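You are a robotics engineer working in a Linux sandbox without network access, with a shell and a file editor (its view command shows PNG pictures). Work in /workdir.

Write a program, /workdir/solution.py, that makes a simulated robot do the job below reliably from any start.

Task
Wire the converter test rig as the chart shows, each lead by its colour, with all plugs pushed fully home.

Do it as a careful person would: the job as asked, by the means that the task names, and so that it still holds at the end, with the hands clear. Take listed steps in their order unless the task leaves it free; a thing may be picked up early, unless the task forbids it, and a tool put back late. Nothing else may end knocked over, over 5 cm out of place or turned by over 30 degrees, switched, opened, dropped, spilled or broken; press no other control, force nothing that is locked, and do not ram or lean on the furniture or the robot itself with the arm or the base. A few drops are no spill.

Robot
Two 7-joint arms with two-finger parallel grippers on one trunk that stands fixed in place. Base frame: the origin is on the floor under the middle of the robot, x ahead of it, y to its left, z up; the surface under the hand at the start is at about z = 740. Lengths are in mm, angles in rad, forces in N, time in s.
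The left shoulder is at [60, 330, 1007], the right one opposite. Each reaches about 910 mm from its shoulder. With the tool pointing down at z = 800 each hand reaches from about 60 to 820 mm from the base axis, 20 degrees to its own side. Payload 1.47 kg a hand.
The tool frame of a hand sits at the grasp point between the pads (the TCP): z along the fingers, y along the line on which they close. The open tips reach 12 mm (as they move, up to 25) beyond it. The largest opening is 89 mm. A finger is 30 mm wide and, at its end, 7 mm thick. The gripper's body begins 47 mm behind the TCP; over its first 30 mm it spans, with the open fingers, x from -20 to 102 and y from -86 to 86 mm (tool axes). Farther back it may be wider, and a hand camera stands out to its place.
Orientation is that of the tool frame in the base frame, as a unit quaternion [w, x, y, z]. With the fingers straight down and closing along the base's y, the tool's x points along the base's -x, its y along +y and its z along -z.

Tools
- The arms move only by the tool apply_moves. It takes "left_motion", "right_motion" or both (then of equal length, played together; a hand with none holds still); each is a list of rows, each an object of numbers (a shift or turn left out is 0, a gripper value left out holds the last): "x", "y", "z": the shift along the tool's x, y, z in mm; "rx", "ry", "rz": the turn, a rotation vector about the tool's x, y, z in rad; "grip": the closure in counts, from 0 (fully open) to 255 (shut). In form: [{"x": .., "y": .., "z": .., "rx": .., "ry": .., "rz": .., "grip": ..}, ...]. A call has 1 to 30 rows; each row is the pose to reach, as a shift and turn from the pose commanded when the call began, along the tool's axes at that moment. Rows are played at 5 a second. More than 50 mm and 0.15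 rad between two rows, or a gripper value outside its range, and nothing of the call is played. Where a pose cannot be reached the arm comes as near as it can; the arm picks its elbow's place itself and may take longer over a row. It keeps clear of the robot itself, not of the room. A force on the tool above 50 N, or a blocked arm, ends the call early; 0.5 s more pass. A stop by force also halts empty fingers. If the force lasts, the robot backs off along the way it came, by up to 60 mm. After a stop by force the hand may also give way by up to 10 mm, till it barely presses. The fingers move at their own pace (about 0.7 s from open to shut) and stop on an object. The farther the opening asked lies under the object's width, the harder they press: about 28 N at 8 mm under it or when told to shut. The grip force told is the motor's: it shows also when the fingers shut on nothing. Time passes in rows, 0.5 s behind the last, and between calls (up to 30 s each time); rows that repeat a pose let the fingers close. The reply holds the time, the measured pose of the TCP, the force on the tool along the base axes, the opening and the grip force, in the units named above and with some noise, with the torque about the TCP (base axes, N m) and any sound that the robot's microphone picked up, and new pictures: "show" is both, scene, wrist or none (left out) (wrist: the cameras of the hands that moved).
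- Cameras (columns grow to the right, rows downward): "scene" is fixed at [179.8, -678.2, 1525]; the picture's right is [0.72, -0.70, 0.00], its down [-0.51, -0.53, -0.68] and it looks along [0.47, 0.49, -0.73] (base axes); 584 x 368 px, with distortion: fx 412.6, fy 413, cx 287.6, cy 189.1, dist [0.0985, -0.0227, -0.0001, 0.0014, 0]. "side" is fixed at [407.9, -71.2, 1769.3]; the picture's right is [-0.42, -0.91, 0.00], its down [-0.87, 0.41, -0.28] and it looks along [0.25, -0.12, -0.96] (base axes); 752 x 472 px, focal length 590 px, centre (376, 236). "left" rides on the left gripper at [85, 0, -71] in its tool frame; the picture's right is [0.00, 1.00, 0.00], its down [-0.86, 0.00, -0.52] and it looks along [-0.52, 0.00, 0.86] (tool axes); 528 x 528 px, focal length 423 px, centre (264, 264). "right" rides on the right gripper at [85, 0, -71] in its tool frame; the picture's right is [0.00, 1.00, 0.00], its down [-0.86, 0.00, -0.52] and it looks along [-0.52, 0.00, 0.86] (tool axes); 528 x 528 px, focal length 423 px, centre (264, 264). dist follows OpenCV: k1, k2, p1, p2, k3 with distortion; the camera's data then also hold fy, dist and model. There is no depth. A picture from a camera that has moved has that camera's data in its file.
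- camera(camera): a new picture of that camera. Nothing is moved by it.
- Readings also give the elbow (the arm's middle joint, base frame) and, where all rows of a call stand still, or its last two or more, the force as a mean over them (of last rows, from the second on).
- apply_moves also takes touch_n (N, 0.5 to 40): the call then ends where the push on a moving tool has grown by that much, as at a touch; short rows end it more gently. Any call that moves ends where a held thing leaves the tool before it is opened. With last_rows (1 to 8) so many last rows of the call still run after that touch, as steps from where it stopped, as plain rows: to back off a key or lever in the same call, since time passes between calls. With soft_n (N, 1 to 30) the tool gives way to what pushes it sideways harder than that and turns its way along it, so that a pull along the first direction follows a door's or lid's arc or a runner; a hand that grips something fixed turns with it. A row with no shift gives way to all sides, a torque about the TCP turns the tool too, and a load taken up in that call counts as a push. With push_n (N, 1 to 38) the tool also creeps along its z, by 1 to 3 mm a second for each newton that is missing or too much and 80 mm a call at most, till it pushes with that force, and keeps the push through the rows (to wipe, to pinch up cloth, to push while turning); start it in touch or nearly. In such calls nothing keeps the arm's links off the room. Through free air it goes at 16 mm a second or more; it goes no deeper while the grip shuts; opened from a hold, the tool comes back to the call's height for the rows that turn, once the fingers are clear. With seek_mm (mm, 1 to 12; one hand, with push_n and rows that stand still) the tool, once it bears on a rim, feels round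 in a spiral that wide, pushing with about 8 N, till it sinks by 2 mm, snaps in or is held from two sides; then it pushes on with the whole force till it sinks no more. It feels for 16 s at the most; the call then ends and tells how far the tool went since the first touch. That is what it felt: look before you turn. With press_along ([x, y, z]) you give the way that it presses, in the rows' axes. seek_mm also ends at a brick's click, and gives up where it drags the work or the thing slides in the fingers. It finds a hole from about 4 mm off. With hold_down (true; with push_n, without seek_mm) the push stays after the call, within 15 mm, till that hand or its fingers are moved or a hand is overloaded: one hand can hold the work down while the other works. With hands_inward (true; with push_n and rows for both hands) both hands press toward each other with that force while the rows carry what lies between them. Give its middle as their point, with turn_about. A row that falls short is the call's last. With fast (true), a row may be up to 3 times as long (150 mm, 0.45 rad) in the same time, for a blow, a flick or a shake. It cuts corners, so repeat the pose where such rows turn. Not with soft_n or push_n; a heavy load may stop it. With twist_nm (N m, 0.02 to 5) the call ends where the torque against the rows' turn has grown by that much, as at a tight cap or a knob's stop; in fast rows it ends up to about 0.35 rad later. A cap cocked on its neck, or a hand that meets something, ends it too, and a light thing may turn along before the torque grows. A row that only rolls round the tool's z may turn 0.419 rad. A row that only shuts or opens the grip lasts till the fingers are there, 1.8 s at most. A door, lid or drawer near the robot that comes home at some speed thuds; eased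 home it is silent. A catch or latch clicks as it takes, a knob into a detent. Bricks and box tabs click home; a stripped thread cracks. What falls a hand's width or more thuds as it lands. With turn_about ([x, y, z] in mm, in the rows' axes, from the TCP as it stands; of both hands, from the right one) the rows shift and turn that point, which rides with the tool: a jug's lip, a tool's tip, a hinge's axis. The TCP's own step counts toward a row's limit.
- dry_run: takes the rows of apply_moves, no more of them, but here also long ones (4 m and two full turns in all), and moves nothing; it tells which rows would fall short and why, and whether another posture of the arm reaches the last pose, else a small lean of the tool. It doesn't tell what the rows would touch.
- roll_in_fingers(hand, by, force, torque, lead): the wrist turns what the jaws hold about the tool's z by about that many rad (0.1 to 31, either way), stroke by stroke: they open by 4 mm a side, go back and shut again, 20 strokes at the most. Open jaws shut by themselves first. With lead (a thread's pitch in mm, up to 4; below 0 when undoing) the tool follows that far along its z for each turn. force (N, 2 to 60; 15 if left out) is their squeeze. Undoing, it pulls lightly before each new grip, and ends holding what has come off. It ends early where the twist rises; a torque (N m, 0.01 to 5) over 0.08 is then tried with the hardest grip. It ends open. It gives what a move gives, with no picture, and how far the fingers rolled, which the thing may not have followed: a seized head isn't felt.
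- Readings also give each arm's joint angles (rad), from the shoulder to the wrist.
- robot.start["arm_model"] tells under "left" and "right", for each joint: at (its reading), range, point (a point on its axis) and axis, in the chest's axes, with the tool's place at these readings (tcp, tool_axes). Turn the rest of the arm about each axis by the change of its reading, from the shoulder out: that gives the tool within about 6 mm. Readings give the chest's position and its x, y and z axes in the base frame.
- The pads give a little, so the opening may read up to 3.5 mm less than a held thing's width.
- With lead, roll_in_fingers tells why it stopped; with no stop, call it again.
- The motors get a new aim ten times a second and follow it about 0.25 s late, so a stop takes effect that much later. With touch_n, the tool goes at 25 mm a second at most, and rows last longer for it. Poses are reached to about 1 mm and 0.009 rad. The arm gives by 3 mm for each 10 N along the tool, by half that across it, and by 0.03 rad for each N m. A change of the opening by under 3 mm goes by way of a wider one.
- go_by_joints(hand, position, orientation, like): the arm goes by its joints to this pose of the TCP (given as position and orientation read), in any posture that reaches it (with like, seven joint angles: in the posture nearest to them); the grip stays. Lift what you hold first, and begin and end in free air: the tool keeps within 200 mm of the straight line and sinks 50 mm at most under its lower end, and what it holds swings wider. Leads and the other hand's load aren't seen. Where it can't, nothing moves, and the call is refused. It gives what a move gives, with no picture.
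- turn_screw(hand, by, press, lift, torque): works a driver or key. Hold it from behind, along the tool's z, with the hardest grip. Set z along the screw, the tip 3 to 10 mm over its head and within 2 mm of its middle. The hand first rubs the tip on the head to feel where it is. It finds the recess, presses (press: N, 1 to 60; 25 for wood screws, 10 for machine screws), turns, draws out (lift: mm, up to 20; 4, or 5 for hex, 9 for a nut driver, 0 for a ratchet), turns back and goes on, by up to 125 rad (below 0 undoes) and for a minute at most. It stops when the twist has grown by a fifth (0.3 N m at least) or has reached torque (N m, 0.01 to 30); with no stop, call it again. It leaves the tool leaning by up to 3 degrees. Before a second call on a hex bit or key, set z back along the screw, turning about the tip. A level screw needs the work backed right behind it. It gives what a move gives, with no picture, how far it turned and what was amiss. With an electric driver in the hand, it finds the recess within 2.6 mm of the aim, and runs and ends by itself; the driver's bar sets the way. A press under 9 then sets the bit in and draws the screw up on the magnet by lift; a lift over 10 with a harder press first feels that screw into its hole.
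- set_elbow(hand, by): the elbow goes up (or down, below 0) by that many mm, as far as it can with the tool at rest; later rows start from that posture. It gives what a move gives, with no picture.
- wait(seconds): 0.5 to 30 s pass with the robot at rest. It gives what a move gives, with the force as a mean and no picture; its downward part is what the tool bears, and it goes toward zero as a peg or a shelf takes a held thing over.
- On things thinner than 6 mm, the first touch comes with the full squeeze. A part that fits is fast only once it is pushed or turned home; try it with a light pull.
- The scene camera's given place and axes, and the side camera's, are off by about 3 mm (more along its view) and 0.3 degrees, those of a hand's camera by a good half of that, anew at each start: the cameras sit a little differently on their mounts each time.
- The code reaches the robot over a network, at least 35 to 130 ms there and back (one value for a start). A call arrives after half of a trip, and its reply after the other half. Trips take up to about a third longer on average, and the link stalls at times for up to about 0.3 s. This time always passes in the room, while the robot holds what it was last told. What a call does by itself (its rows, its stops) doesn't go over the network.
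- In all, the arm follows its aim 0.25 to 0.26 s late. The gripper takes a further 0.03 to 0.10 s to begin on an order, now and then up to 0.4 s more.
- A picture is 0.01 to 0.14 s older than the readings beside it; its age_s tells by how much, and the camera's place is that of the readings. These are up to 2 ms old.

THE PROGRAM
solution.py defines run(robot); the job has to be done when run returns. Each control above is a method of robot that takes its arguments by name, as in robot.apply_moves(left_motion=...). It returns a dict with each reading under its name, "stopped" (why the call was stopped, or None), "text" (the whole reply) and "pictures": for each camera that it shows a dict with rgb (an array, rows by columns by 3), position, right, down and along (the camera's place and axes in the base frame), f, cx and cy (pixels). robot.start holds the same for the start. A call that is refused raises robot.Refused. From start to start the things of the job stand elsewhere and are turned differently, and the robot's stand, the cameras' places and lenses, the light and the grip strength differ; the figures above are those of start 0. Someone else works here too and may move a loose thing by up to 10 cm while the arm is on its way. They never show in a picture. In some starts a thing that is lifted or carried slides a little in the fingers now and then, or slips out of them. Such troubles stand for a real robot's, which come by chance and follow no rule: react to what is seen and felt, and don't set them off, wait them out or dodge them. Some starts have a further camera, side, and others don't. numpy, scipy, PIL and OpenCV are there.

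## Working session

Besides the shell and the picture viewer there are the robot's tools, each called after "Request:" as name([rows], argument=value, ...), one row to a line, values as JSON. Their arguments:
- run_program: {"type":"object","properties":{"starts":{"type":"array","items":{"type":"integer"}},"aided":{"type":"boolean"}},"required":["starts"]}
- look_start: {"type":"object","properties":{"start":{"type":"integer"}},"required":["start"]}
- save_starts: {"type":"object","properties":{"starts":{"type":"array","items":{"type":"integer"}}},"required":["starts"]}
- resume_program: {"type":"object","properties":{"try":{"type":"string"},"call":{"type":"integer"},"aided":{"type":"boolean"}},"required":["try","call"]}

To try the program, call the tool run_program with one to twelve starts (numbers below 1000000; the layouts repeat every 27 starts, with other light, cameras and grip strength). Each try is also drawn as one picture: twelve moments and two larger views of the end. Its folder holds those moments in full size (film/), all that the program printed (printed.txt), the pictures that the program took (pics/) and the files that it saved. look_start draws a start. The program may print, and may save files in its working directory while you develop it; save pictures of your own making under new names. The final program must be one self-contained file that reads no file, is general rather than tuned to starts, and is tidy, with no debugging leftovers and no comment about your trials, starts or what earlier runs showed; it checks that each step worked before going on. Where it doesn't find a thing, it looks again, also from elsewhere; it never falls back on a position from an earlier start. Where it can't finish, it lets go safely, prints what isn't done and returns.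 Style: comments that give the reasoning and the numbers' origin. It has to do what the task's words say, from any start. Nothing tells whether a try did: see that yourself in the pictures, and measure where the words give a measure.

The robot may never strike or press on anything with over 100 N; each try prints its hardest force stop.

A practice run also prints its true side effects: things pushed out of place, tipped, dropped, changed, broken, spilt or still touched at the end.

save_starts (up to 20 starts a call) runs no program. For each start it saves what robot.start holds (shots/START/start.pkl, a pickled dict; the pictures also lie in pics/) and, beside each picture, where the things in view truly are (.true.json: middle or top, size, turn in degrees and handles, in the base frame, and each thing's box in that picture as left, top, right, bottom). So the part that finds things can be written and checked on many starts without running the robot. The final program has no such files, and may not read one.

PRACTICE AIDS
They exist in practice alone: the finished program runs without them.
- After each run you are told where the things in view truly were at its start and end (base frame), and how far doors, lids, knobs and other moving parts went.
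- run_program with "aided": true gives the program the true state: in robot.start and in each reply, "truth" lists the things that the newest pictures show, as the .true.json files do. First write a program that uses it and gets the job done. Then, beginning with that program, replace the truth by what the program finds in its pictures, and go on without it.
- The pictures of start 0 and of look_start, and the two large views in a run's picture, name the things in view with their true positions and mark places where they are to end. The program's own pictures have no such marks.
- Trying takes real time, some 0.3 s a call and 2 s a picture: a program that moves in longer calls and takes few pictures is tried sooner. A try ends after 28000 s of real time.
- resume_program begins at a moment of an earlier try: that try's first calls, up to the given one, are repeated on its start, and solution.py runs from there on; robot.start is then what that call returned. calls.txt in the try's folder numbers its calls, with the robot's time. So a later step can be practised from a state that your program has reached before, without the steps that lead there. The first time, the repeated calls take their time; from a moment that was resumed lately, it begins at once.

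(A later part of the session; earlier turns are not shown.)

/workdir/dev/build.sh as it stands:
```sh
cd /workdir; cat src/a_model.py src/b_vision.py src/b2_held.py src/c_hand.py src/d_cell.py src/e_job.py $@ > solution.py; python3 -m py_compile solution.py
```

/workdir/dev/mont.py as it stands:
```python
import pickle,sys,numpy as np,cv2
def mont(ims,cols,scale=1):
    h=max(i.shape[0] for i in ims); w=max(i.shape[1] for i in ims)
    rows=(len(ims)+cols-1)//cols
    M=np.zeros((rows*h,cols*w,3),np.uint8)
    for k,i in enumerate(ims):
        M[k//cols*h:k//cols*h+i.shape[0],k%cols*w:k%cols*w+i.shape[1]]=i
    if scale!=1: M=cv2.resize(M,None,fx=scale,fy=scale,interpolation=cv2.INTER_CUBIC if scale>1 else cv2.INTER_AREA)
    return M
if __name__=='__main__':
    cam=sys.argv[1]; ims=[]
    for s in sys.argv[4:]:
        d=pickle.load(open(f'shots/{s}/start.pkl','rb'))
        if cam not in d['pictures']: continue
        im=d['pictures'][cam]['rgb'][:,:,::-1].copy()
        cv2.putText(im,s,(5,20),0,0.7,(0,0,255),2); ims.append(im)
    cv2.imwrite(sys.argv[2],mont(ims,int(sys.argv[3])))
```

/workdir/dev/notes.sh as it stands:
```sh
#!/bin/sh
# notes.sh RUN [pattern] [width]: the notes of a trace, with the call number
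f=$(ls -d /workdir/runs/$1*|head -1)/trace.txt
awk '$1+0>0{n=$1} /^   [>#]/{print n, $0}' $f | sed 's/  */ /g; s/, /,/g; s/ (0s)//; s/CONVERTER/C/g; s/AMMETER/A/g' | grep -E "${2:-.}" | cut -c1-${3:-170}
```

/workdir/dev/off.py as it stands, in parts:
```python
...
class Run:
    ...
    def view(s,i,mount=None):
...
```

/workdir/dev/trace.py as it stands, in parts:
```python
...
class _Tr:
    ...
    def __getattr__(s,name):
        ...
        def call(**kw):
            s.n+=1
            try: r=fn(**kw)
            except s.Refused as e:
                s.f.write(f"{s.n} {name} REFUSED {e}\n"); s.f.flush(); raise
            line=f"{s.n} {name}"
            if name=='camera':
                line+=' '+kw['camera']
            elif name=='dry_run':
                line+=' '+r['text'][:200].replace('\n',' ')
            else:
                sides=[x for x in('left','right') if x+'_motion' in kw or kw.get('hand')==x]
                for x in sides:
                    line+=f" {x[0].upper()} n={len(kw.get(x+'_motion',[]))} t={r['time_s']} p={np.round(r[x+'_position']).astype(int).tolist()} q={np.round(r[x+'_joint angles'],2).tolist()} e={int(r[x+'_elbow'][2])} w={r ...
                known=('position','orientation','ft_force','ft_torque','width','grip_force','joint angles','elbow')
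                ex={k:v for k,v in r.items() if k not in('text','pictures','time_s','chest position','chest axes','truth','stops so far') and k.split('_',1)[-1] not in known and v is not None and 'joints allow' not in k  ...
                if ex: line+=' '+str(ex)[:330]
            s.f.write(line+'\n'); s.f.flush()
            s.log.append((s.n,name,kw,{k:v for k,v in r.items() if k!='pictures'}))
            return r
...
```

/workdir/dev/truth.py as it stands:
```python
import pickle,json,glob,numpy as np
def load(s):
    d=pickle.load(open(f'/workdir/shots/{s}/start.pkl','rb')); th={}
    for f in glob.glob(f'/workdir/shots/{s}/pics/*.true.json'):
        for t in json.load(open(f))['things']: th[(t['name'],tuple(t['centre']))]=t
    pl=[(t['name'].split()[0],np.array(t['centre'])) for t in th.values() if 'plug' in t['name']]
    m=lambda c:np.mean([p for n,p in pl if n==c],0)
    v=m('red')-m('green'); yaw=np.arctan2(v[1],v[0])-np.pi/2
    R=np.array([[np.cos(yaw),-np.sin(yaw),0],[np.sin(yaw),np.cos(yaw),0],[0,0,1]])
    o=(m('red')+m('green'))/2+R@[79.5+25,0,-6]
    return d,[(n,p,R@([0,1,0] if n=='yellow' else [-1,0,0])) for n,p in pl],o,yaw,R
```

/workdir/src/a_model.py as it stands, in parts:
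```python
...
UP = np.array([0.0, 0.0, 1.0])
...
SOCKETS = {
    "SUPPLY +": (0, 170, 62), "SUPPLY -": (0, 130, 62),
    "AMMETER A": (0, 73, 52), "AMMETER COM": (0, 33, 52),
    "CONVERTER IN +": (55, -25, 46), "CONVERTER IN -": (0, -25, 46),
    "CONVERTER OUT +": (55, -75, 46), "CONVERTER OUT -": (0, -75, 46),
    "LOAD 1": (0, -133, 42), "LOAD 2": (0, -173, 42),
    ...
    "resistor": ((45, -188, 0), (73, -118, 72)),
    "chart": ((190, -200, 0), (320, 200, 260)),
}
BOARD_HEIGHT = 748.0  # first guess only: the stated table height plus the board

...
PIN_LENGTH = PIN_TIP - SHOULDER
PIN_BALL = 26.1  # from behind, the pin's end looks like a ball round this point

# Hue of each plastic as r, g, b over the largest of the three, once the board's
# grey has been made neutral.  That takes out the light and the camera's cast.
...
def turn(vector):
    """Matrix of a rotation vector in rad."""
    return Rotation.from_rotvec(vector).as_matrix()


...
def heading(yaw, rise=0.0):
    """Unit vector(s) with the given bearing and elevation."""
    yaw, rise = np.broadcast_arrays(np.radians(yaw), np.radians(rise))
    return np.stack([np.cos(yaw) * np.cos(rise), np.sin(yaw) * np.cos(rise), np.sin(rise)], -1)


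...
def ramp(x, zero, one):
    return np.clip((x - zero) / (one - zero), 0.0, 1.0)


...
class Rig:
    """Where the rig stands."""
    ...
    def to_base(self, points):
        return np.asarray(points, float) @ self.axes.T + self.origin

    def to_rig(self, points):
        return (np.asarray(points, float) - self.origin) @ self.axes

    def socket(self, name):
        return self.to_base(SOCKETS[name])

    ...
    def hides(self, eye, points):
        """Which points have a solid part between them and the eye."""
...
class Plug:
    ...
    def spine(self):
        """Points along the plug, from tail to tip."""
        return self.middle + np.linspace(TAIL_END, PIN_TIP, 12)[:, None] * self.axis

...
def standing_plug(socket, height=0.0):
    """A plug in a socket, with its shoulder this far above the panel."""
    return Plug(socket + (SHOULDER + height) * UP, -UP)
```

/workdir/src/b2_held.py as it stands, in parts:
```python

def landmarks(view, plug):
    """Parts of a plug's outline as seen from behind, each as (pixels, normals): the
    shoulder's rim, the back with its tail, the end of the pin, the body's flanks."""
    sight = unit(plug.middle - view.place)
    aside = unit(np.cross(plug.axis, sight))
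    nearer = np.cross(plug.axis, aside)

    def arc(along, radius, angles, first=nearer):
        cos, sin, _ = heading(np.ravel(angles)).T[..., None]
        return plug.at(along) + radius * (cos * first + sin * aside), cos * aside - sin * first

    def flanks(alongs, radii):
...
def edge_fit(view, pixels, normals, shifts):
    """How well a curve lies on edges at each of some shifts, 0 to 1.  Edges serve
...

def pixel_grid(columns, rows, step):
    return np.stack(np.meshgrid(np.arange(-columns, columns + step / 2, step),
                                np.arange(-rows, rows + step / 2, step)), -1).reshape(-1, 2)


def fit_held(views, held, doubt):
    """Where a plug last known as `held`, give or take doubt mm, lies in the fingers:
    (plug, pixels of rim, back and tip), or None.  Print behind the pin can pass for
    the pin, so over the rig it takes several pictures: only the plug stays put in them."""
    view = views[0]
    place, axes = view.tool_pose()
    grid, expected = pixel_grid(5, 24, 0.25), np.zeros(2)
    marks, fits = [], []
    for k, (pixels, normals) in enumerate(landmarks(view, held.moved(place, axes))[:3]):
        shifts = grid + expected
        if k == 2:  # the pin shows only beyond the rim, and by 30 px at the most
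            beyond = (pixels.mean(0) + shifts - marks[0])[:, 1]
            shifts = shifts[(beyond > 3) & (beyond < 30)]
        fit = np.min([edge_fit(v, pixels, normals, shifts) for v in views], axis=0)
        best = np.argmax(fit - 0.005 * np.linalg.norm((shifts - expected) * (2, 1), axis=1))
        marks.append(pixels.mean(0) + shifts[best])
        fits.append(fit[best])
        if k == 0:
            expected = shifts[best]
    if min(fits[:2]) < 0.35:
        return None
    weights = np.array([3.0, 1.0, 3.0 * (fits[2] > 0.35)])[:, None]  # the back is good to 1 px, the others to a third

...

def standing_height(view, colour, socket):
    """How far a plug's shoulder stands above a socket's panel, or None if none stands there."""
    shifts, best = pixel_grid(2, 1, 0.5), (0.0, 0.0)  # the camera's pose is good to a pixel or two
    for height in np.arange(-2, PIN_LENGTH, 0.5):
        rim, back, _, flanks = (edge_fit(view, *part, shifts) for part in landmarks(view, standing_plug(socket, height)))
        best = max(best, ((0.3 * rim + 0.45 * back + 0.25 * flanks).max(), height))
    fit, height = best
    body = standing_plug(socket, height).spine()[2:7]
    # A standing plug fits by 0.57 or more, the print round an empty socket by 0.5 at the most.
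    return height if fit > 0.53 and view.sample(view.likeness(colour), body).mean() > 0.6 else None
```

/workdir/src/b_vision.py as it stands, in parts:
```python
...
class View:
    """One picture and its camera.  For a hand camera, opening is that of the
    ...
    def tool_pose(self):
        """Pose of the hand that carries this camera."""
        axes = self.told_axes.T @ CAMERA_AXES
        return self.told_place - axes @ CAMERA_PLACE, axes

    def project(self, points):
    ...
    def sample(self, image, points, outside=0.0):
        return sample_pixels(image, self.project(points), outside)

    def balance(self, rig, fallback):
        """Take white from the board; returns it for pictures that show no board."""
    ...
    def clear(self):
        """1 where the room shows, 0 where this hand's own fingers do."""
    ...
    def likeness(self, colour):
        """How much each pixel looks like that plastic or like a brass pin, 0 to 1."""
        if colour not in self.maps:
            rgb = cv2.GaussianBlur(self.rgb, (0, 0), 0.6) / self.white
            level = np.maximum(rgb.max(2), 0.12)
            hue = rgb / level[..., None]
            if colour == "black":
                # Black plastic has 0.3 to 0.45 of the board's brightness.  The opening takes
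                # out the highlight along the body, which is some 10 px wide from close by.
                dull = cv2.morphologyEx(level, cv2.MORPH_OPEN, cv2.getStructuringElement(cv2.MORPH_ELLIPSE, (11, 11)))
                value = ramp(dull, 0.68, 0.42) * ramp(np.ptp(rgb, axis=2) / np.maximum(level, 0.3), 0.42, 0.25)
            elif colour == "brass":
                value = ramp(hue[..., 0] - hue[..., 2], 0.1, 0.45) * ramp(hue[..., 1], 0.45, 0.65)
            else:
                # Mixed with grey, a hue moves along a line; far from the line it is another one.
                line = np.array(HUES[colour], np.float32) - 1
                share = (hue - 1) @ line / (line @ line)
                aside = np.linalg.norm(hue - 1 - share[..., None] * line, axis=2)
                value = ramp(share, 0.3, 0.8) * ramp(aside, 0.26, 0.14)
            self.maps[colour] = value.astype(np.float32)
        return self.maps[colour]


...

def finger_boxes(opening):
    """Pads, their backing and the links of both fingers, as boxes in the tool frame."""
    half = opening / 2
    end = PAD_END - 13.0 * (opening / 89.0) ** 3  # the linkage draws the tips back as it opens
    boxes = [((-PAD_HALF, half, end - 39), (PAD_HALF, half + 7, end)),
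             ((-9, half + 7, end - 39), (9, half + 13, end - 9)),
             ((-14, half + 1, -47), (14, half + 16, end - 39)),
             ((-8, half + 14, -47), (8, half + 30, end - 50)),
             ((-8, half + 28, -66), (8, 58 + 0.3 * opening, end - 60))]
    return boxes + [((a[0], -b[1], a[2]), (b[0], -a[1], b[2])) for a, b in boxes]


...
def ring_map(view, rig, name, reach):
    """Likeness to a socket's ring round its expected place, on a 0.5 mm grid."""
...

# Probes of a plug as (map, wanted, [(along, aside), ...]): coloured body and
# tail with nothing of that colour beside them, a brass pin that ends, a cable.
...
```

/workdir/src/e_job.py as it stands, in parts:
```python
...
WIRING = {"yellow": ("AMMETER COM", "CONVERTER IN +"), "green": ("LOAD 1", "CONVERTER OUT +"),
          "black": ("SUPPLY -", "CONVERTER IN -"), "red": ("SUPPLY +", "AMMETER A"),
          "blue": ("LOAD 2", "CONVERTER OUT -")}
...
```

View /workdir/dev/m1.png

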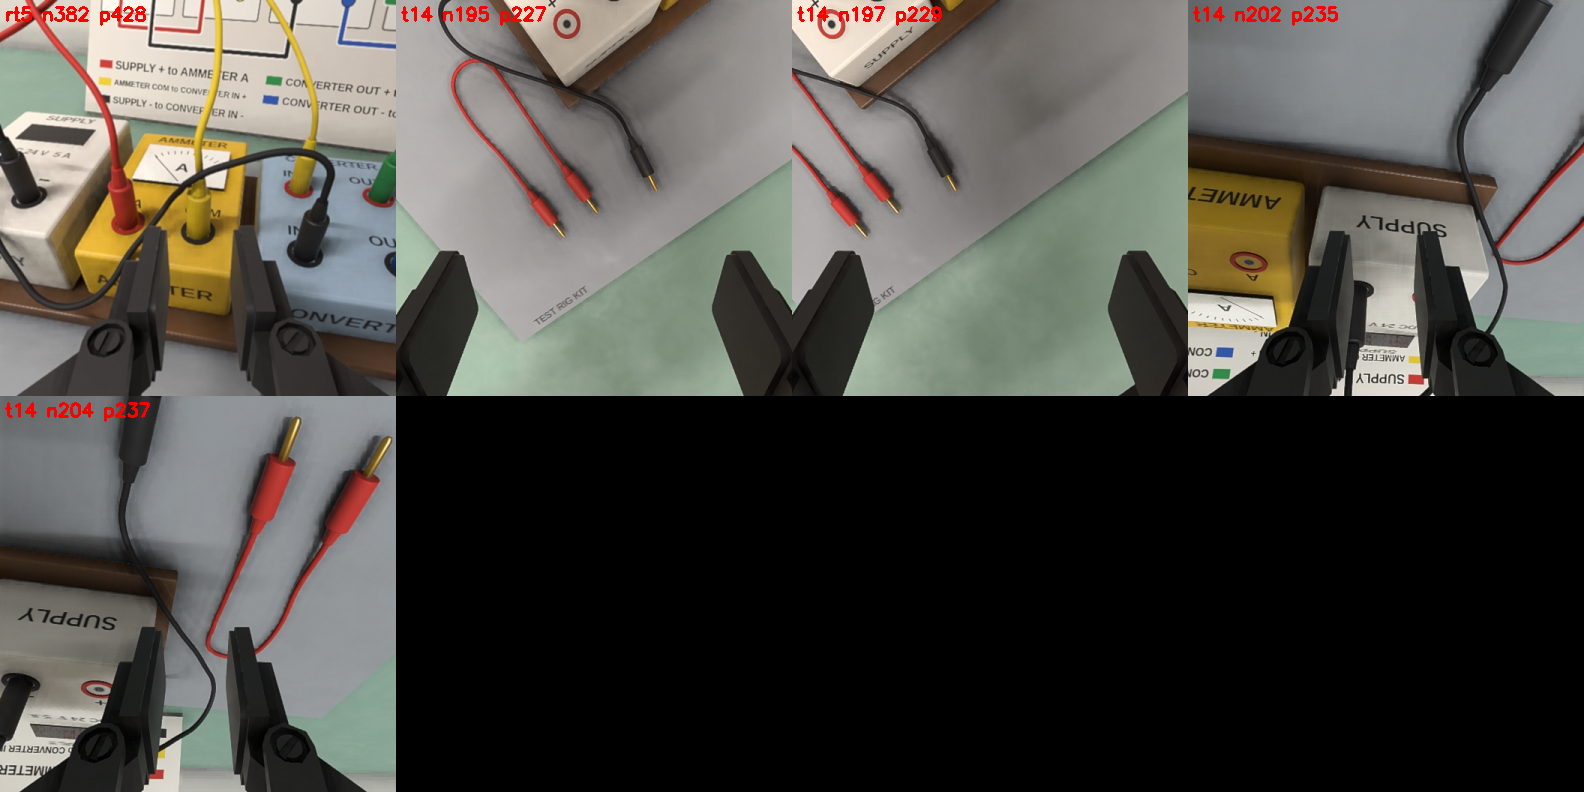

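```bash
cd /workdir/dev && cat > t12.py <<'EOF'
from off import *
col={n:c for c,ns in WIRING.items() for n in ns}
def sh(view,colour,socket):
    shifts,best=pixel_grid(2,1,0.5),(0.,0.)
    for height in np.arange(-2,PIN_LENGTH,0.5):
        rim,back,_,fl=(edge_fit(view,*part,shifts) for part in landmarks(view,standing_plug(socket,height)))
        best=max(best,((0.3*rim+0.45*back+0.25*fl).max(),height))
    body=standing_plug(socket,best[1]).spine()[2:7]
    return best[0],best[1],view.sample(view.likeness(colour),body).mean()
rows=[]; pins=[]; pl=[]
for s in (1,3,4,5,6,11,26):
    R=Run(f'012_start{s}'); 
    for i in R.pics:
        if i not in R.state or not R.state[i]['rig']: continue
        v=R.view(i); rig=v.rig
        if v.held: continue
        tilt=np.degrees(np.arccos(-v.tool_pose()[1][2,2]))
        rgb=v.rgb/v.white
        pts=rig.to_base([(-32,y,12) for y in range(-190,191,20)]); ok=(v.sample(v.clear(),pts)>.9)&~rig.hides(v.place,pts+[0,0,2])
        if ok.sum()>4: pl.append(np.median(v.sample(rgb,pts[ok]),0))
        if v.opening>80 and len(v.plugged)==0:
            for y in (240,280,-240,-280):
                pts=rig.to_base([(x,y,6) for x in (-120,-123,-126)])
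                if v.sample(v.clear(),pts).min()>.9: pins.append(np.median(v.sample(cv2.GaussianBlur(rgb,(0,0),.6),pts),0))
        if tilt<60: continue
        for n in SOCKETS:
            p=v.project(rig.socket(n)+np.array([[0,0,0],[0,0,38]]))
            if p.min()>15 and p.max()<510 and v.sample(v.clear(),rig.socket(n)[None])[0]>.9:
                rows.append((s,i,n,n in v.plugged,v.opening>80,*sh(v,col[n],rig.socket(n)),ring_map(v,rig,n,2).max()))
pickle.dump((rows,pins,pl),open('t12.pkl','wb'))
q=lambda a:np.percentile(a,[0,5,50,95,100]).round(2).tolist() if len(a) else None
for n in SOCKETS:
    for pl_ in (True,False):
        a=np.array([r[5:] for r in rows if r[2]==n and r[3]==pl_])
        if len(a): print(n[:4]+n[-5:],'IN ' if pl_ else 'out',len(a),'fit',q(a[:,0]),'h',q(a[:,1]) if pl_ else '','col',q(a[:,2])[::2],'ring',q(a[:,3]))
for nm,a in(('pin',np.array(pins)),('plinth',np.array(pl))):
    print(nm,len(a),'level',q(a.max(1)),'g',q(a[:,1]/a.max(1)),'b',q(a[:,2]/a.max(1)))
EOF
time python3 t12.py
```

```text
SUPPPLY + IN  25 fit [0.57, 0.6, 0.66, 0.7, 0.73] h [-2.0, -2.0, -1.0, 0.0, 1.0] col [0.64, 1.0, 1.0] ring [0.25, 0.28, 0.36, 0.48, 0.49]
SUPPPLY + out 14 fit [0.26, 0.27, 0.32, 0.34, 0.34] h  col [0.01, 0.17, 0.2] ring [0.54, 0.76, 0.93, 0.98, 0.98]
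SUPPPLY - IN  49 fit [0.61, 0.62, 0.68, 0.75, 0.76] h [-2.0, -1.8, -0.5, 0.8, 1.0] col [0.4, 1.0, 1.0] ring [0.36, 0.37, 0.45, 0.5, 0.53]
SUPPPLY - out 9 fit [0.29, 0.29, 0.32, 0.36, 0.37] h  col [0.0, 0.26, 0.6] ring [0.6, 0.72, 0.97, 0.98, 0.98]
AMMETER A IN  41 fit [0.6, 0.6, 0.66, 0.71, 0.78] h [-2.0, -2.0, -1.0, 0.0, 0.0] col [1.0, 1.0, 1.0] ring [0.25, 0.33, 0.42, 0.46, 0.51]
AMMETER A out 34 fit [0.25, 0.26, 0.31, 0.38, 0.39] h  col [0.0, 0.13, 0.22] ring [0.77, 0.84, 0.96, 0.98, 0.98]
AMMER COM IN  54 fit [0.42, 0.45, 0.53, 0.64, 0.69] h [-2.0, -1.5, 0.0, 1.5, 2.0] col [0.65, 0.98, 1.0] ring [0.42, 0.49, 0.61, 0.64, 0.65]
AMMER COM out 14 fit [0.29, 0.3, 0.33, 0.45, 0.46] h  col [0.96, 1.0, 1.0] ring [0.8, 0.81, 0.96, 0.98, 0.98]
CONV IN + IN  69 fit [0.45, 0.47, 0.62, 0.68, 0.69] h [-2.0, -2.0, -1.0, 0.0, 0.5] col [0.24, 1.0, 1.0] ring [0.36, 0.42, 0.58, 0.62, 0.63]
CONV IN + out 21 fit [0.27, 0.28, 0.33, 0.38, 0.38] h  col [0.0, 0.0, 0.2] ring [0.69, 0.72, 0.95, 0.98, 0.98]
CONV IN - IN  45 fit [0.59, 0.61, 0.66, 0.7, 0.73] h [-2.0, -1.5, -1.0, 0.4, 1.0] col [1.0, 1.0, 1.0] ring [0.36, 0.41, 0.45, 0.49, 0.54]
CONV IN - out 21 fit [0.27, 0.3, 0.33, 0.38, 0.39] h  col [0.18, 0.2, 0.46] ring [0.68, 0.89, 0.97, 0.98, 0.98]
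CONVOUT + IN  56 fit [0.45, 0.5, 0.65, 0.72, 0.74] h [-2.0, -2.0, -1.0, 0.0, 0.5] col [0.0, 1.0, 1.0] ring [0.47, 0.5, 0.56, 0.63, 0.65]
CONVOUT + out 35 fit [0.31, 0.32, 0.35, 0.42, 0.44] h  col [0.0, 0.0, 0.0] ring [0.72, 0.82, 0.96, 0.98, 0.98]
CONVOUT - IN  35 fit [0.58, 0.59, 0.65, 0.7, 0.73] h [-2.0, -1.0, 0.0, 1.0, 1.5] col [1.0, 1.0, 1.0] ring [0.54, 0.56, 0.57, 0.62, 0.64]
CONVOUT - out 24 fit [0.28, 0.3, 0.32, 0.43, 0.44] h  col [0.0, 0.0, 0.02] ring [0.59, 0.89, 0.96, 0.98, 0.98]
LOADOAD 1 IN  45 fit [0.51, 0.57, 0.69, 0.75, 0.75] h [-2.0, -2.0, -1.0, 0.4, 0.5] col [1.0, 1.0, 1.0] ring [0.55, 0.56, 0.6, 0.65, 0.66]
LOADOAD 1 out 7 fit [0.24, 0.24, 0.35, 0.37, 0.38] h  col [0.0, 0.0, 0.0] ring [0.93, 0.94, 0.97, 0.97, 0.98]
LOADOAD 2 IN  20 fit [0.59, 0.6, 0.66, 0.71, 0.73] h [-1.5, -0.55, 0.0, 1.0, 1.0] col [1.0, 1.0, 1.0] ring [0.56, 0.56, 0.57, 0.62, 0.66]
LOADOAD 2 out 7 fit [0.29, 0.29, 0.31, 0.34, 0.35] h  col [0.0, 0.0, 0.0] ring [0.81, 0.81, 0.85, 0.92, 0.92]
pin 59 level [0.81, 0.91, 1.22, 1.63, 1.8] g [0.75, 0.79, 0.87, 0.92, 0.94] b [0.29, 0.42, 0.6, 0.77, 0.81]
plinth 229 level [0.31, 0.43, 0.6, 0.75, 1.24] g [0.67, 0.69, 0.73, 0.81, 1.0] b [0.37, 0.46, 0.53, 0.69, 1.0]
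real	0m46.265s
user	0m45.005s
sys	0m0.644s
```

```bash
cd /workdir/dev && cat > t13.py <<'EOF'
from off import *
import truth
ims=[]
for s,cam in((0,'side'),(0,'scene')):
    d,pl,o,yaw,R=truth.load(s); p=d['pictures'][cam]; im=np.asarray(p['rgb'])[:,:,::-1].copy()
    x0,y0=(150,0) if cam=='side' else (290,0)
    im=cv2.resize(im[y0:y0+220,x0:x0+290],None,fx=2.7,fy=2.7,interpolation=cv2.INTER_CUBIC); ims.append(im)
cv2.imwrite('m1.png',mont(ims,2))
EOF
python3 t13.py
```

```text
(no output)
```

View /workdir/dev/m1.png

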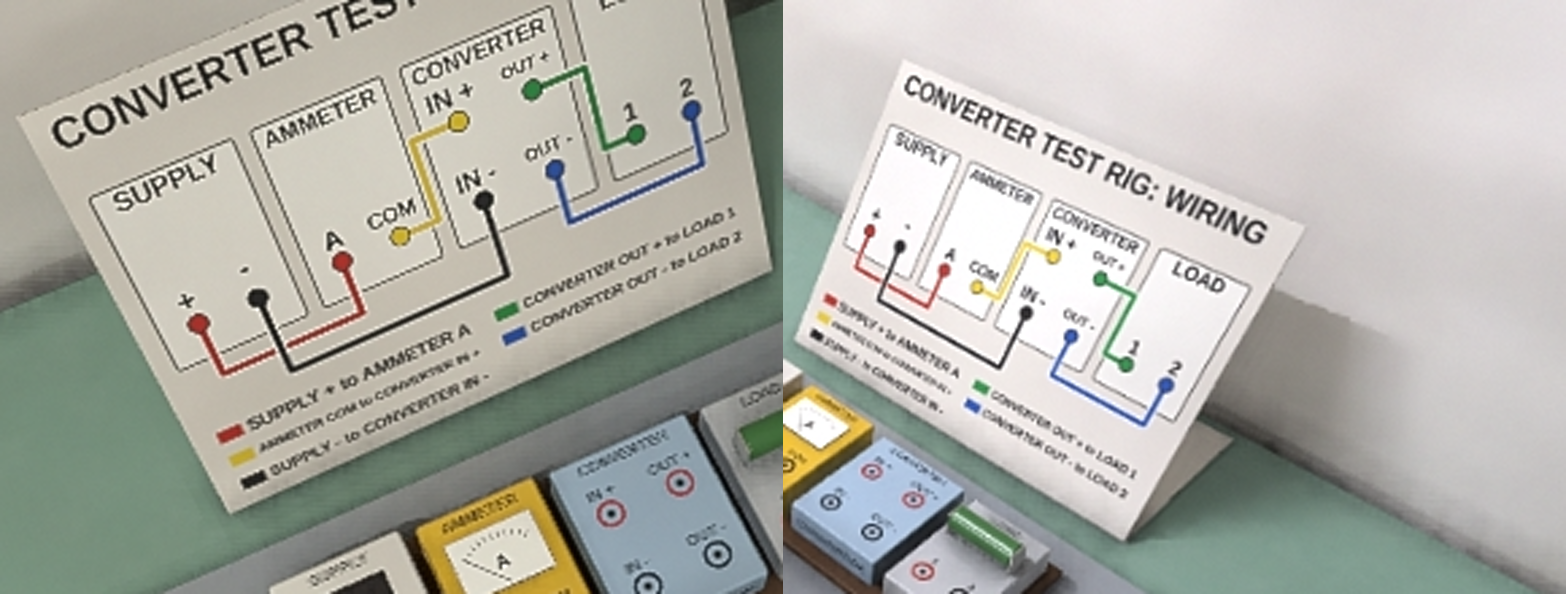

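```bash
cd /workdir/dev && cat > t14.py <<'EOF'
from off import *
import truth
d,pl,o,yaw,R=truth.load(0); rig=Rig([685.24,-202.6,748.3],0.6)
side=View(d['pictures']['side'],'side'); scene=View(d['pictures']['scene'],'scene')
A={"SUPPLY +":((198,323),(869,231)),"SUPPLY -":((258,298),(899,246)),"AMMETER A":((342,261),(944,269)),"AMMETER COM":((400,236),(977,287)),
"CONVERTER IN +":((458,121),(1053,256)),"CONVERTER IN -":((484,201),(1026,313)),"CONVERTER OUT +":((532,90),(1101,279)),"CONVERTER OUT -":((555,169),(1071,336)),"LOAD 1":((636,134),(1126,364)),"LOAD 2":((692,111),(1166,385)),
"corner bl":((228,513),(795,345)),"corner br":((771,270),(1129,541)),"corner tl":((17,116),(903,59))}
for n,(a,b) in A.items():
    a=np.array(a)/2.7+(150,0)-.3; b=(np.array(b)-(783,0))/2.7+(290,0)-.3
    r=least_squares(lambda x:np.r_[side.project(x)-a,scene.project(x)-b],rig.to_base((230,0,100)))
    print(n,rig.to_rig(r.x).round(1),SOCKETS.get(n),np.abs(r.fun).max().round(1))
EOF
python3 t14.py
```

```text
SUPPLY + [251.  164.5 127.3] (0, 170, 62) 0.6
SUPPLY - [250.5 124.4 128.5] (0, 130, 62) 0.8
AMMETER A [251.6  67.3 128.8] (0, 73, 52) 0.8
AMMETER COM [253.   27.3 127.2] (0, 33, 52) 0.8
CONVERTER IN + [280.9 -30.1 176.1] (55, -25, 46) 0.7
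CONVERTER IN - [252.8 -30.7 127.4] (0, -25, 46) 0.9
CONVERTER OUT + [282.4 -80.4 175. ] (55, -75, 46) 0.9
CONVERTER OUT - [253.8 -80.8 128. ] (0, -75, 46) 0.7
LOAD 1 [ 254.3 -138.5  128.5] (0, -133, 42) 0.7
LOAD 2 [ 254.2 -178.6  128.4] (0, -173, 42) 0.8
corner bl [185.5 203.3  -4.4] None 0.4
corner br [ 188.6 -216.     3.7] None 1.7
corner tl [329.5 203.2 264.1] None 0.6
```

```bash
cd /workdir && dev/notes.sh 012_start6 'feel' 100 | sed -n '4,24p' | tr '\n' ' ' | sed 's/> feel//g; s/True //g' | fold -w 200; echo; cd dev; python3 - <<'EOF'
from off import *
for s in (1,3,4,6,11,14):
    R=Run(f'012_start{s}')
    print(s,sorted({round(r[k]) for n,name,kw,r in R.log for k in('left_grip_force','right_grip_force') if k in r and 11<r[k.replace('grip_force','width')]<14}))
EOF
cd ..; dev/notes.sh 012_start4 . 150 | grep -A3 -E 'left the tool|slid' | grep -v -E 'plan|^--' | head -30
```

```text
92  20.0 C IN + [1.9,2.0,-9.9]  96  24.0 C IN + [4.6,3.0,-14.9] snap 119  6.0 LOAD 1 [1.5,0.3,-10.6]  120  20.0 LOAD 1 [2.7,0.3,-16.7] snap 149  6.0 C OUT + [0.3,1.1,-11.6]  150  20.0 C OUT + [2.3,0.9
,-17.5] snap 184  6.0 SUPPLY - [-0.2,0.2,-9.0]  185  20.0 SUPPLY - [2.3,-0.7,-11.7]  189  24.0 SUPPLY - [5.2,-0.6,-16.1] snap 217  6.0 C IN - [2.0,-0.3,-8.7]  218  20.0 C IN - [1.9,-0.9,-11.3]  222  2
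4.0 C IN - [3.9,-0.5,-15.7] snap 245  6.0 SUPPLY + [-0.3,-0.7,-8.7]  246  20.0 SUPPLY + [1.8,-1.8,-12.0]  250  24.0 SUPPLY + [4.2,-2.1,-15.4] snap 277  6.0 A A [0.5,-0.1,-9.7]  278  20.0 A A [2.1,0.2,
-13.0]  282  24.0 A A [4.2,1.0,-14.1] snap 331  3 LOAD 2 [-135.6,-14.6,-28.1]  357  6.0 LOAD 2 [0.9,0.5,-11.5]  358  20.0 LOAD 2 [2.4,0.8,-17.5] snap 
1 [27, 28, 29]
3 [27, 28, 29]
4 [15, 27, 28, 29]
6 [27, 28, 29]
11 [27, 28, 29]
14 [27, 28, 29]
81 # C IN +: the right hand did not arrive: stopped (right hand): the held thing left the tool; the commanded pose is now the measured one.
87 > search [P[-92.1 46.7 6. ] y133 r0 s1.00,P[-34.5 -17.7 6. ] y123 r0 s0.82] (6s)
92 > study P[-92.5 47.8 9. ] y134 r-17 s0.95 (8s)
121 # LOAD 1: the right hand did not arrive: stopped (right hand): the held thing left the tool; the commanded pose is now the measured one.
127 > search [P[-104.5 -243.5 6. ] y-178 r0 s1.00,P[-102.9 -281.4 6. ] y-179 r0 s1.00] (5s)
132 > study P[-104.4 -242.8 6. ] y-178 r0 s1.00 (6s)
284 # The red plug has slid in the fingers.
288 > fit_held [held[-8.6 -0.3 29.1] lean19.3/-0.00,[[263.5,379.1],[263.3,313.6],[263.8,387.1]]]
290 > carry -1.6 (5s)
291 > fit_held [held[-22.6 -0.4 43.8] lean8.9/0.01,[[263.6,379.2],[263.1,314.1],[264.5,394.3]]]
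314 # LOAD 2: the right hand did not arrive: stopped (right hand): the held thing left the tool; the commanded pose is now the measured one.
320 > search [P[-104.5 -366.4 6. ] y-178 r0 s1.00,P[-102.4 -302. 6. ] y177 r0 s1.00] (5s)
325 > study P[-102. -301.3 6. ] y176 r0 s0.99 (6s)
337 # The blue plug has slid in the fingers.
341 > fit_held [held[-7.7 -0.3 26.9] lean13.9/0.01,[[260.8,385.7],[259.5,313.1],[262.0,397.2]]]
343 > carry 18.4 (5s)
344 > fit_held [held[-9.1 -0.2 28.2] lean12.9/0.01,[[261.3,385.8],[259.7,313.0],[262.7,397.9]]]
```

```bash
cd /workdir && python3 - <<'EOF'
p='src/a_model.py'; s=open(p).read()
s=s.replace('''    "chart": ((190, -200, 0), (320, 200, 260)),
}
''','''    "chart": ((185, -210, 0), (330, 210, 265)),
}
# The chart is a full-size plan of the rig on a card that leans back.
CHART_ORIGIN, CHART_SLOPE = (252, 0, 128), 60
''')
s=s.replace('''# Hue of each plastic''','''COLOURS = ("black", "red", "yellow", "green", "blue")
# Hue of each plastic''')
open(p,'w').write(s)

p='src/b_vision.py'; s=open(p).read()
s=s.replace('''                value = ramp(hue[..., 0] - hue[..., 2], 0.1, 0.45) * ramp(hue[..., 1], 0.45, 0.65)
''','''                # The rig's wooden plinth has much the same hue, but is only half as bright.
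                value = ramp(hue[..., 0] - hue[..., 2], 0.1, 0.45) * ramp(hue[..., 1], 0.45, 0.65) * ramp(level, 0.4, 0.75)
''')
s=s.replace('''# Probes of a plug as''','''def read_chart(view, rig):
    """The two sockets that the chart gives to each colour, or None.  Each socket is
    drawn as a 13 mm dot of its lead's colour; lines and letters are much thinner."""
    scale = view.focal[0] / np.linalg.norm(rig.to_base(CHART_ORIGIN) - view.place)
    blobs = [cv2.GaussianBlur(view.likeness(c), (0, 0), 3 * scale) - cv2.GaussianBlur(view.likeness(c), (0, 0), 10 * scale)
             for c in COLOURS]
    plan = np.array([x * heading(0, CHART_SLOPE) + (0, y, 0) for x, y, _ in SOCKETS.values()])
    shifts = np.pad(pixel_grid(120, 120, 3), ((0, 0), (0, 1)))  # the card need not stand just so
    trials = np.concatenate([rig.to_base(plan @ turn(UP * np.radians(yaw)) + shifts[:, None] + CHART_ORIGIN)
                             for yaw in range(-12, 13, 4)])
    dots = trials[view.sample(np.max(blobs, axis=0), trials).sum(1).argmax()]
    strengths = np.array([view.sample(blob, dots) for blob in blobs])
    wiring = {colour: [name for name, column in zip(SOCKETS, strengths.T) if column.argmax() == k and column[k] > 0.25]
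              for k, colour in enumerate(COLOURS)}
    return wiring if all(len(names) == 2 for names in wiring.values()) else None


# Probes of a plug as''')
s=s.replace('''def finger_boxes(opening):''','''def pixel_grid(columns, rows, step):
    """Pairs on a grid that reaches so far to either side of zero."""
    return np.stack(np.meshgrid(np.arange(-columns, columns + step / 2, step),
                                np.arange(-rows, rows + step / 2, step)), -1).reshape(-1, 2)


def finger_boxes(opening):''')
open(p,'w').write(s)

p='src/b2_held.py'; s=open(p).read()
a=s.index('def pixel_grid'); b=s.index('def fit_held')
s=s[:a]+s[b:]
s=s.replace('''            shifts = shifts[(beyond > 3) & (beyond < 30)]
        fit = np.min([edge_fit(v, pixels, normals, shifts) for v in views], axis=0)
''','''            fit *= (beyond > 3) & (beyond < 30)
''').replace('''        shifts = grid + expected
''','''        shifts = grid + expected
        fit = np.min([edge_fit(v, pixels, normals, shifts) for v in views], axis=0)
''')
a=s.index('def standing_height')
s=s[:a]+'''def standing_height(view, rig, name, colour):
    """How far a plug's shoulder stands above a socket's panel: EMPTY if the hole
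    shows, None if neither the hole nor a plug of that colour does."""
    if ring_map(view, rig, name, 2).max() > 0.75:  # with a plug in it, a ring matches by 0.66 at the most
        return EMPTY
    shifts, best = pixel_grid(2, 1, 0.5), (0.0, 0.0)  # the camera's pose is good to a pixel or two
    for height in np.arange(-2, PIN_LENGTH, 0.5):
        plug = standing_plug(rig.socket(name), height)
        rim, back, _, flanks = (edge_fit(view, *part, shifts) for part in landmarks(view, plug))
        best = max(best, ((0.3 * rim + 0.45 * back + 0.25 * flanks).max(), height))
    fit, height = best
    body = standing_plug(rig.socket(name), height).spine()[2:7]
    # A standing plug fits by 0.65, yellow on the yellow ammeter by 0.5, the panel's print by 0.35.
    return height if fit > 0.45 and view.sample(view.likeness(colour), body).mean() > 0.6 else None
'''
s=s.replace("\n\n\ndef landmarks","\n\ndef landmarks")
open(p,'w').write(s)
p='src/a_model.py'; s=open(p).read()
s=s.replace('''PIN_BALL = 26.1''','''EMPTY = np.inf  # how far its plug stands out of an empty socket
PIN_BALL = 26.1''')
open(p,'w').write(s)
EOF
sh dev/build.sh; cd dev; cat > t15.py <<'EOF'
from off import *
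import truth,time
W={c:set(n) for c,n in WIRING.items()}
res=[]
for s in range(40):
    d,pl,o,yaw,R=truth.load(s); rig=Rig(o+[0,0,0],np.degrees(yaw)); r=''
    for cam in('scene','side'):
        if cam in d['pictures']:
            v=View(d['pictures'][cam],cam); v.balance(rig,v.white); t=time.time(); w=read_chart(v,rig)
            r+='n' if w is None else 'y' if {c:set(n) for c,n in w.items()}==W else 'X'
    res.append(r)
print(' '.join(res),time.time()-t,rig.origin)
EOF
python3 t15.py
```

```text
yy yy nn ny nn yy yy yn yn yy nn nn yy ny yn yy nn yn nn yn yn nn yy yy ny yy yn yn yn nn ny yn yy yn nn yn yn nn yn yy 0.19905376434326172 [ 705.19 -127.49  748.  ]
```

```bash
cd /workdir && wc -l src/*.py && cat dev/build.sh && cat src/a_model.py
```

```text
  207 src/a_model.py
   94 src/b2_held.py
  448 src/b_vision.py
  240 src/c_hand.py
  175 src/d_cell.py
  461 src/e_job.py
 1625 total
cd /workdir; cat src/a_model.py src/b_vision.py src/b2_held.py src/c_hand.py src/d_cell.py src/e_job.py $@ > solution.py; python3 -m py_compile solution.py
"""Wire the converter test rig: five patch leads, ten banana plugs.

The plugs lie flat and the sockets face up, so every plug has to be turned by a
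right angle.  A hand takes it by the body, leaning a little over the cable, and
then lies down nearly level over the rig, which stands the plug upright.  The
hand camera finds the plug, the grip and the socket; the force sensor finds the
board, the panel and the hole.

Units: mm, N, s; angles in degrees unless they are joint angles.
"""
import collections
import contextlib
import itertools

import cv2
import numpy as np
from scipy.optimize import least_squares
from scipy.spatial.transform import Rotation

UP = np.array([0.0, 0.0, 1.0])

# ---------------------------------------------------------------------------
# The kit, measured from close pictures.  Rig frame: the origin lies on the
# board under the middle of the front row of sockets; x runs to the back of the
# rig, y to the left and z up.
# ---------------------------------------------------------------------------
SOCKETS = {
    "SUPPLY +": (0, 170, 62), "SUPPLY -": (0, 130, 62),
    "AMMETER A": (0, 73, 52), "AMMETER COM": (0, 33, 52),
    "CONVERTER IN +": (55, -25, 46), "CONVERTER IN -": (0, -25, 46),
    "CONVERTER OUT +": (55, -75, 46), "CONVERTER OUT -": (0, -75, 46),
    "LOAD 1": (0, -133, 42), "LOAD 2": (0, -173, 42),
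}
RING_INNER, RING_OUTER = 7.0, 9.5  # radii of the ring printed round each hole
# Solid parts as (lowest corner, highest corner).
SOLIDS = {
    "table": ((-600, -900, -60), (400, 900, -8)),
    "board": ((-200, -390, -8), (150, 390, 0)),
    "plinth": ((-38, -206, 0), (110, 206, 12)),
    "supply": ((-26, 105, 0), (98, 195, 62)),
    "ammeter": ((-26, 11, 0), (98, 95, 52)),
    "converter": ((-26, -100, 0), (98, 0, 46)),
    "load": ((-26, -195, 0), (98, -111, 42)),
    "resistor": ((45, -188, 0), (73, -118, 72)),
    "chart": ((185, -210, 0), (330, 210, 265)),
}
# The chart is a full-size plan of the rig on a card that leans back.
CHART_ORIGIN, CHART_SLOPE = (252, 0, 128), 60
BOARD_HEIGHT = 748.0  # first guess only: the stated table height plus the board

# A plug, along its axis from its middle towards the pin.
PIN_TIP, SHOULDER, BODY_END, TAIL_END = 27.5, 10.5, -17.5, -27.5
BODY_RADIUS, PIN_RADIUS = 6.0, 2.0
TAIL_RADII = (4.0, 2.7)  # at the body and at the cable
PIN_LENGTH = PIN_TIP - SHOULDER
EMPTY = np.inf  # how far its plug stands out of an empty socket
PIN_BALL = 26.1  # from behind, the pin's end looks like a ball round this point

COLOURS = ("black", "red", "yellow", "green", "blue")
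# Hue of each plastic as r, g, b over the largest of the three, once the board's
# grey has been made neutral.  That takes out the light and the camera's cast.
HUES = {"red": (1, 0.31, 0.27), "yellow": (1, 0.85, 0.25),
        "green": (0.41, 1, 0.53), "blue": (0.34, 0.53, 1)}
# Parts of the rig that have a lead's colour; the black one is the supply's display.
CAMOUFLAGE = {"yellow": ((-27, 10, 11), (99, 96, 53)), "green": ((44, -189, 42), (74, -117, 73)),
              "black": ((54, 122, 62), (80, 178, 64))}

# The hand camera in the tool frame: its place and, as rows, right, down, along.
CAMERA_PLACE = np.array([85.0, 0.0, -70.4])
CAMERA_AXES = np.array([[0, 1, 0], [-0.856, 0, -0.517], [-0.517, 0, 0.856]])
# A finger pad spans x = -15..15 and ends at z = 25.3 when nearly shut (found by
# touching the board).
PAD_HALF, PAD_END = 15.0, 25.3
# The rest of the hand in the tool frame, measured with the other hand's camera:
# palm, housing, the block on its back, camera, camera stalk, wrist.
HAND_BOXES = (((-21, -53, -77), (32, 53, -45)), ((-33, -51, -150), (38, 51, -77)),
              ((-55, -21, -119), (-29, 21, -76)), ((69, -13, -97), (108, 13, -62)),
              ((36, -6, -122), (80, 6, -85)), ((-45, -45, -290), (45, 45, -150)))


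class Trouble(Exception):
    """A step did not work; the message says what was seen or felt."""


@contextlib.contextmanager
def going_on():
    """For a step that may fail without ending the job: say what went wrong and go on."""
    try:
        yield
    except Trouble as trouble:
        print(f"Going on, although {trouble}.")


def unit(v):
    v = np.asarray(v, float)
    return v / np.maximum(np.linalg.norm(v, axis=-1, keepdims=True), 1e-9)


def turn(vector):
    """Matrix of a rotation vector in rad."""
    return Rotation.from_rotvec(vector).as_matrix()


def turn_between(a, b):
    """Rotation vector, in the axes of frame a, that takes a to b."""
    return Rotation.from_matrix(a.T @ b).as_rotvec()


def heading(yaw, rise=0.0):
    """Unit vector(s) with the given bearing and elevation."""
    yaw, rise = np.broadcast_arrays(np.radians(yaw), np.radians(rise))
    return np.stack([np.cos(yaw) * np.cos(rise), np.sin(yaw) * np.cos(rise), np.sin(rise)], -1)


def bearing(v):
    return float(np.degrees(np.arctan2(v[1], v[0])))


def wrap(angle):
    return (angle + 180.0) % 360.0 - 180.0


def attitude(yaw, tilt):
    """Tool axes with the camera's side towards yaw and the fingers swung from
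    straight down towards that side by tilt."""
    x, z = heading(yaw, tilt), heading(yaw, tilt - 90.0)
    return np.column_stack([x, np.cross(z, x), z])


def ramp(x, zero, one):
    return np.clip((x - zero) / (one - zero), 0.0, 1.0)


def box_corners(low, high):
    return np.array(np.meshgrid(*zip(low, high)), float).reshape(3, -1).T


def box_distance(points, low, high):
    """Signed distance of points from a box; negative inside."""
    low, high = np.asarray(low, float), np.asarray(high, float)
    q = np.abs(points - (low + high) / 2) - (high - low) / 2
    return np.linalg.norm(np.maximum(q, 0), axis=-1) + np.minimum(q.max(-1), 0)


class Rig:
    """Where the rig stands."""

    def __init__(self, origin, yaw):
        self.origin, self.yaw = np.array(origin, float), float(yaw)
        self.axes = turn(UP * np.radians(yaw))

    def to_base(self, points):
        return np.asarray(points, float) @ self.axes.T + self.origin

    def to_rig(self, points):
        return (np.asarray(points, float) - self.origin) @ self.axes

    def socket(self, name):
        return self.to_base(SOCKETS[name])

    def floor(self, point):
        """Height of the board under a point, or of the table beside the board."""
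        low, high = SOLIDS["board"]
        local = self.to_rig(point)[:2]
        return self.origin[2] + (high if (local > low[:2]).all() and (local < high[:2]).all() else low)[2]

    def distance(self, points, skip=()):
        """Distance of points from the nearest solid part."""
        local = self.to_rig(points)
        return np.min([box_distance(local, *box) for name, box in SOLIDS.items() if name not in skip], axis=0)

    def hides(self, eye, points):
        """Which points have a solid part between them and the eye."""
        start = self.to_rig(eye)
        step = self.to_rig(points) - start
        step = np.where(np.abs(step) < 1e-6, 1e-6, step)
        hidden = np.zeros(step.shape[:-1], bool)
        for low, high in SOLIDS.values():
            a, b = (np.add(low, 1.5) - start) / step, (np.add(high, -1.5) - start) / step
            enter, leave = np.minimum(a, b).max(-1), np.maximum(a, b).min(-1)
            hidden |= (enter < leave) & (enter < 1) & (leave > 0)
        return hidden


class Plug:
    """A plug's middle and the direction in which its pin points."""

    def __init__(self, middle, axis, score=0.0):
        self.middle, self.axis, self.score = np.array(middle, float), unit(axis), score

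    def at(self, along):
        return self.middle + along * self.axis

    def spine(self):
        """Points along the plug, from tail to tip."""
        return self.middle + np.linspace(TAIL_END, PIN_TIP, 12)[:, None] * self.axis

    def moved(self, place, axes):
        return Plug(place + axes @ self.middle, axes @ self.axis, self.score)

    def seen_from(self, place, axes):
        return Plug(axes.T @ (self.middle - place), axes.T @ self.axis, self.score)


def standing_plug(socket, height=0.0):
    """A plug in a socket, with its shoulder this far above the panel."""
    return Plug(socket + (SHOULDER + height) * UP, -UP)
```

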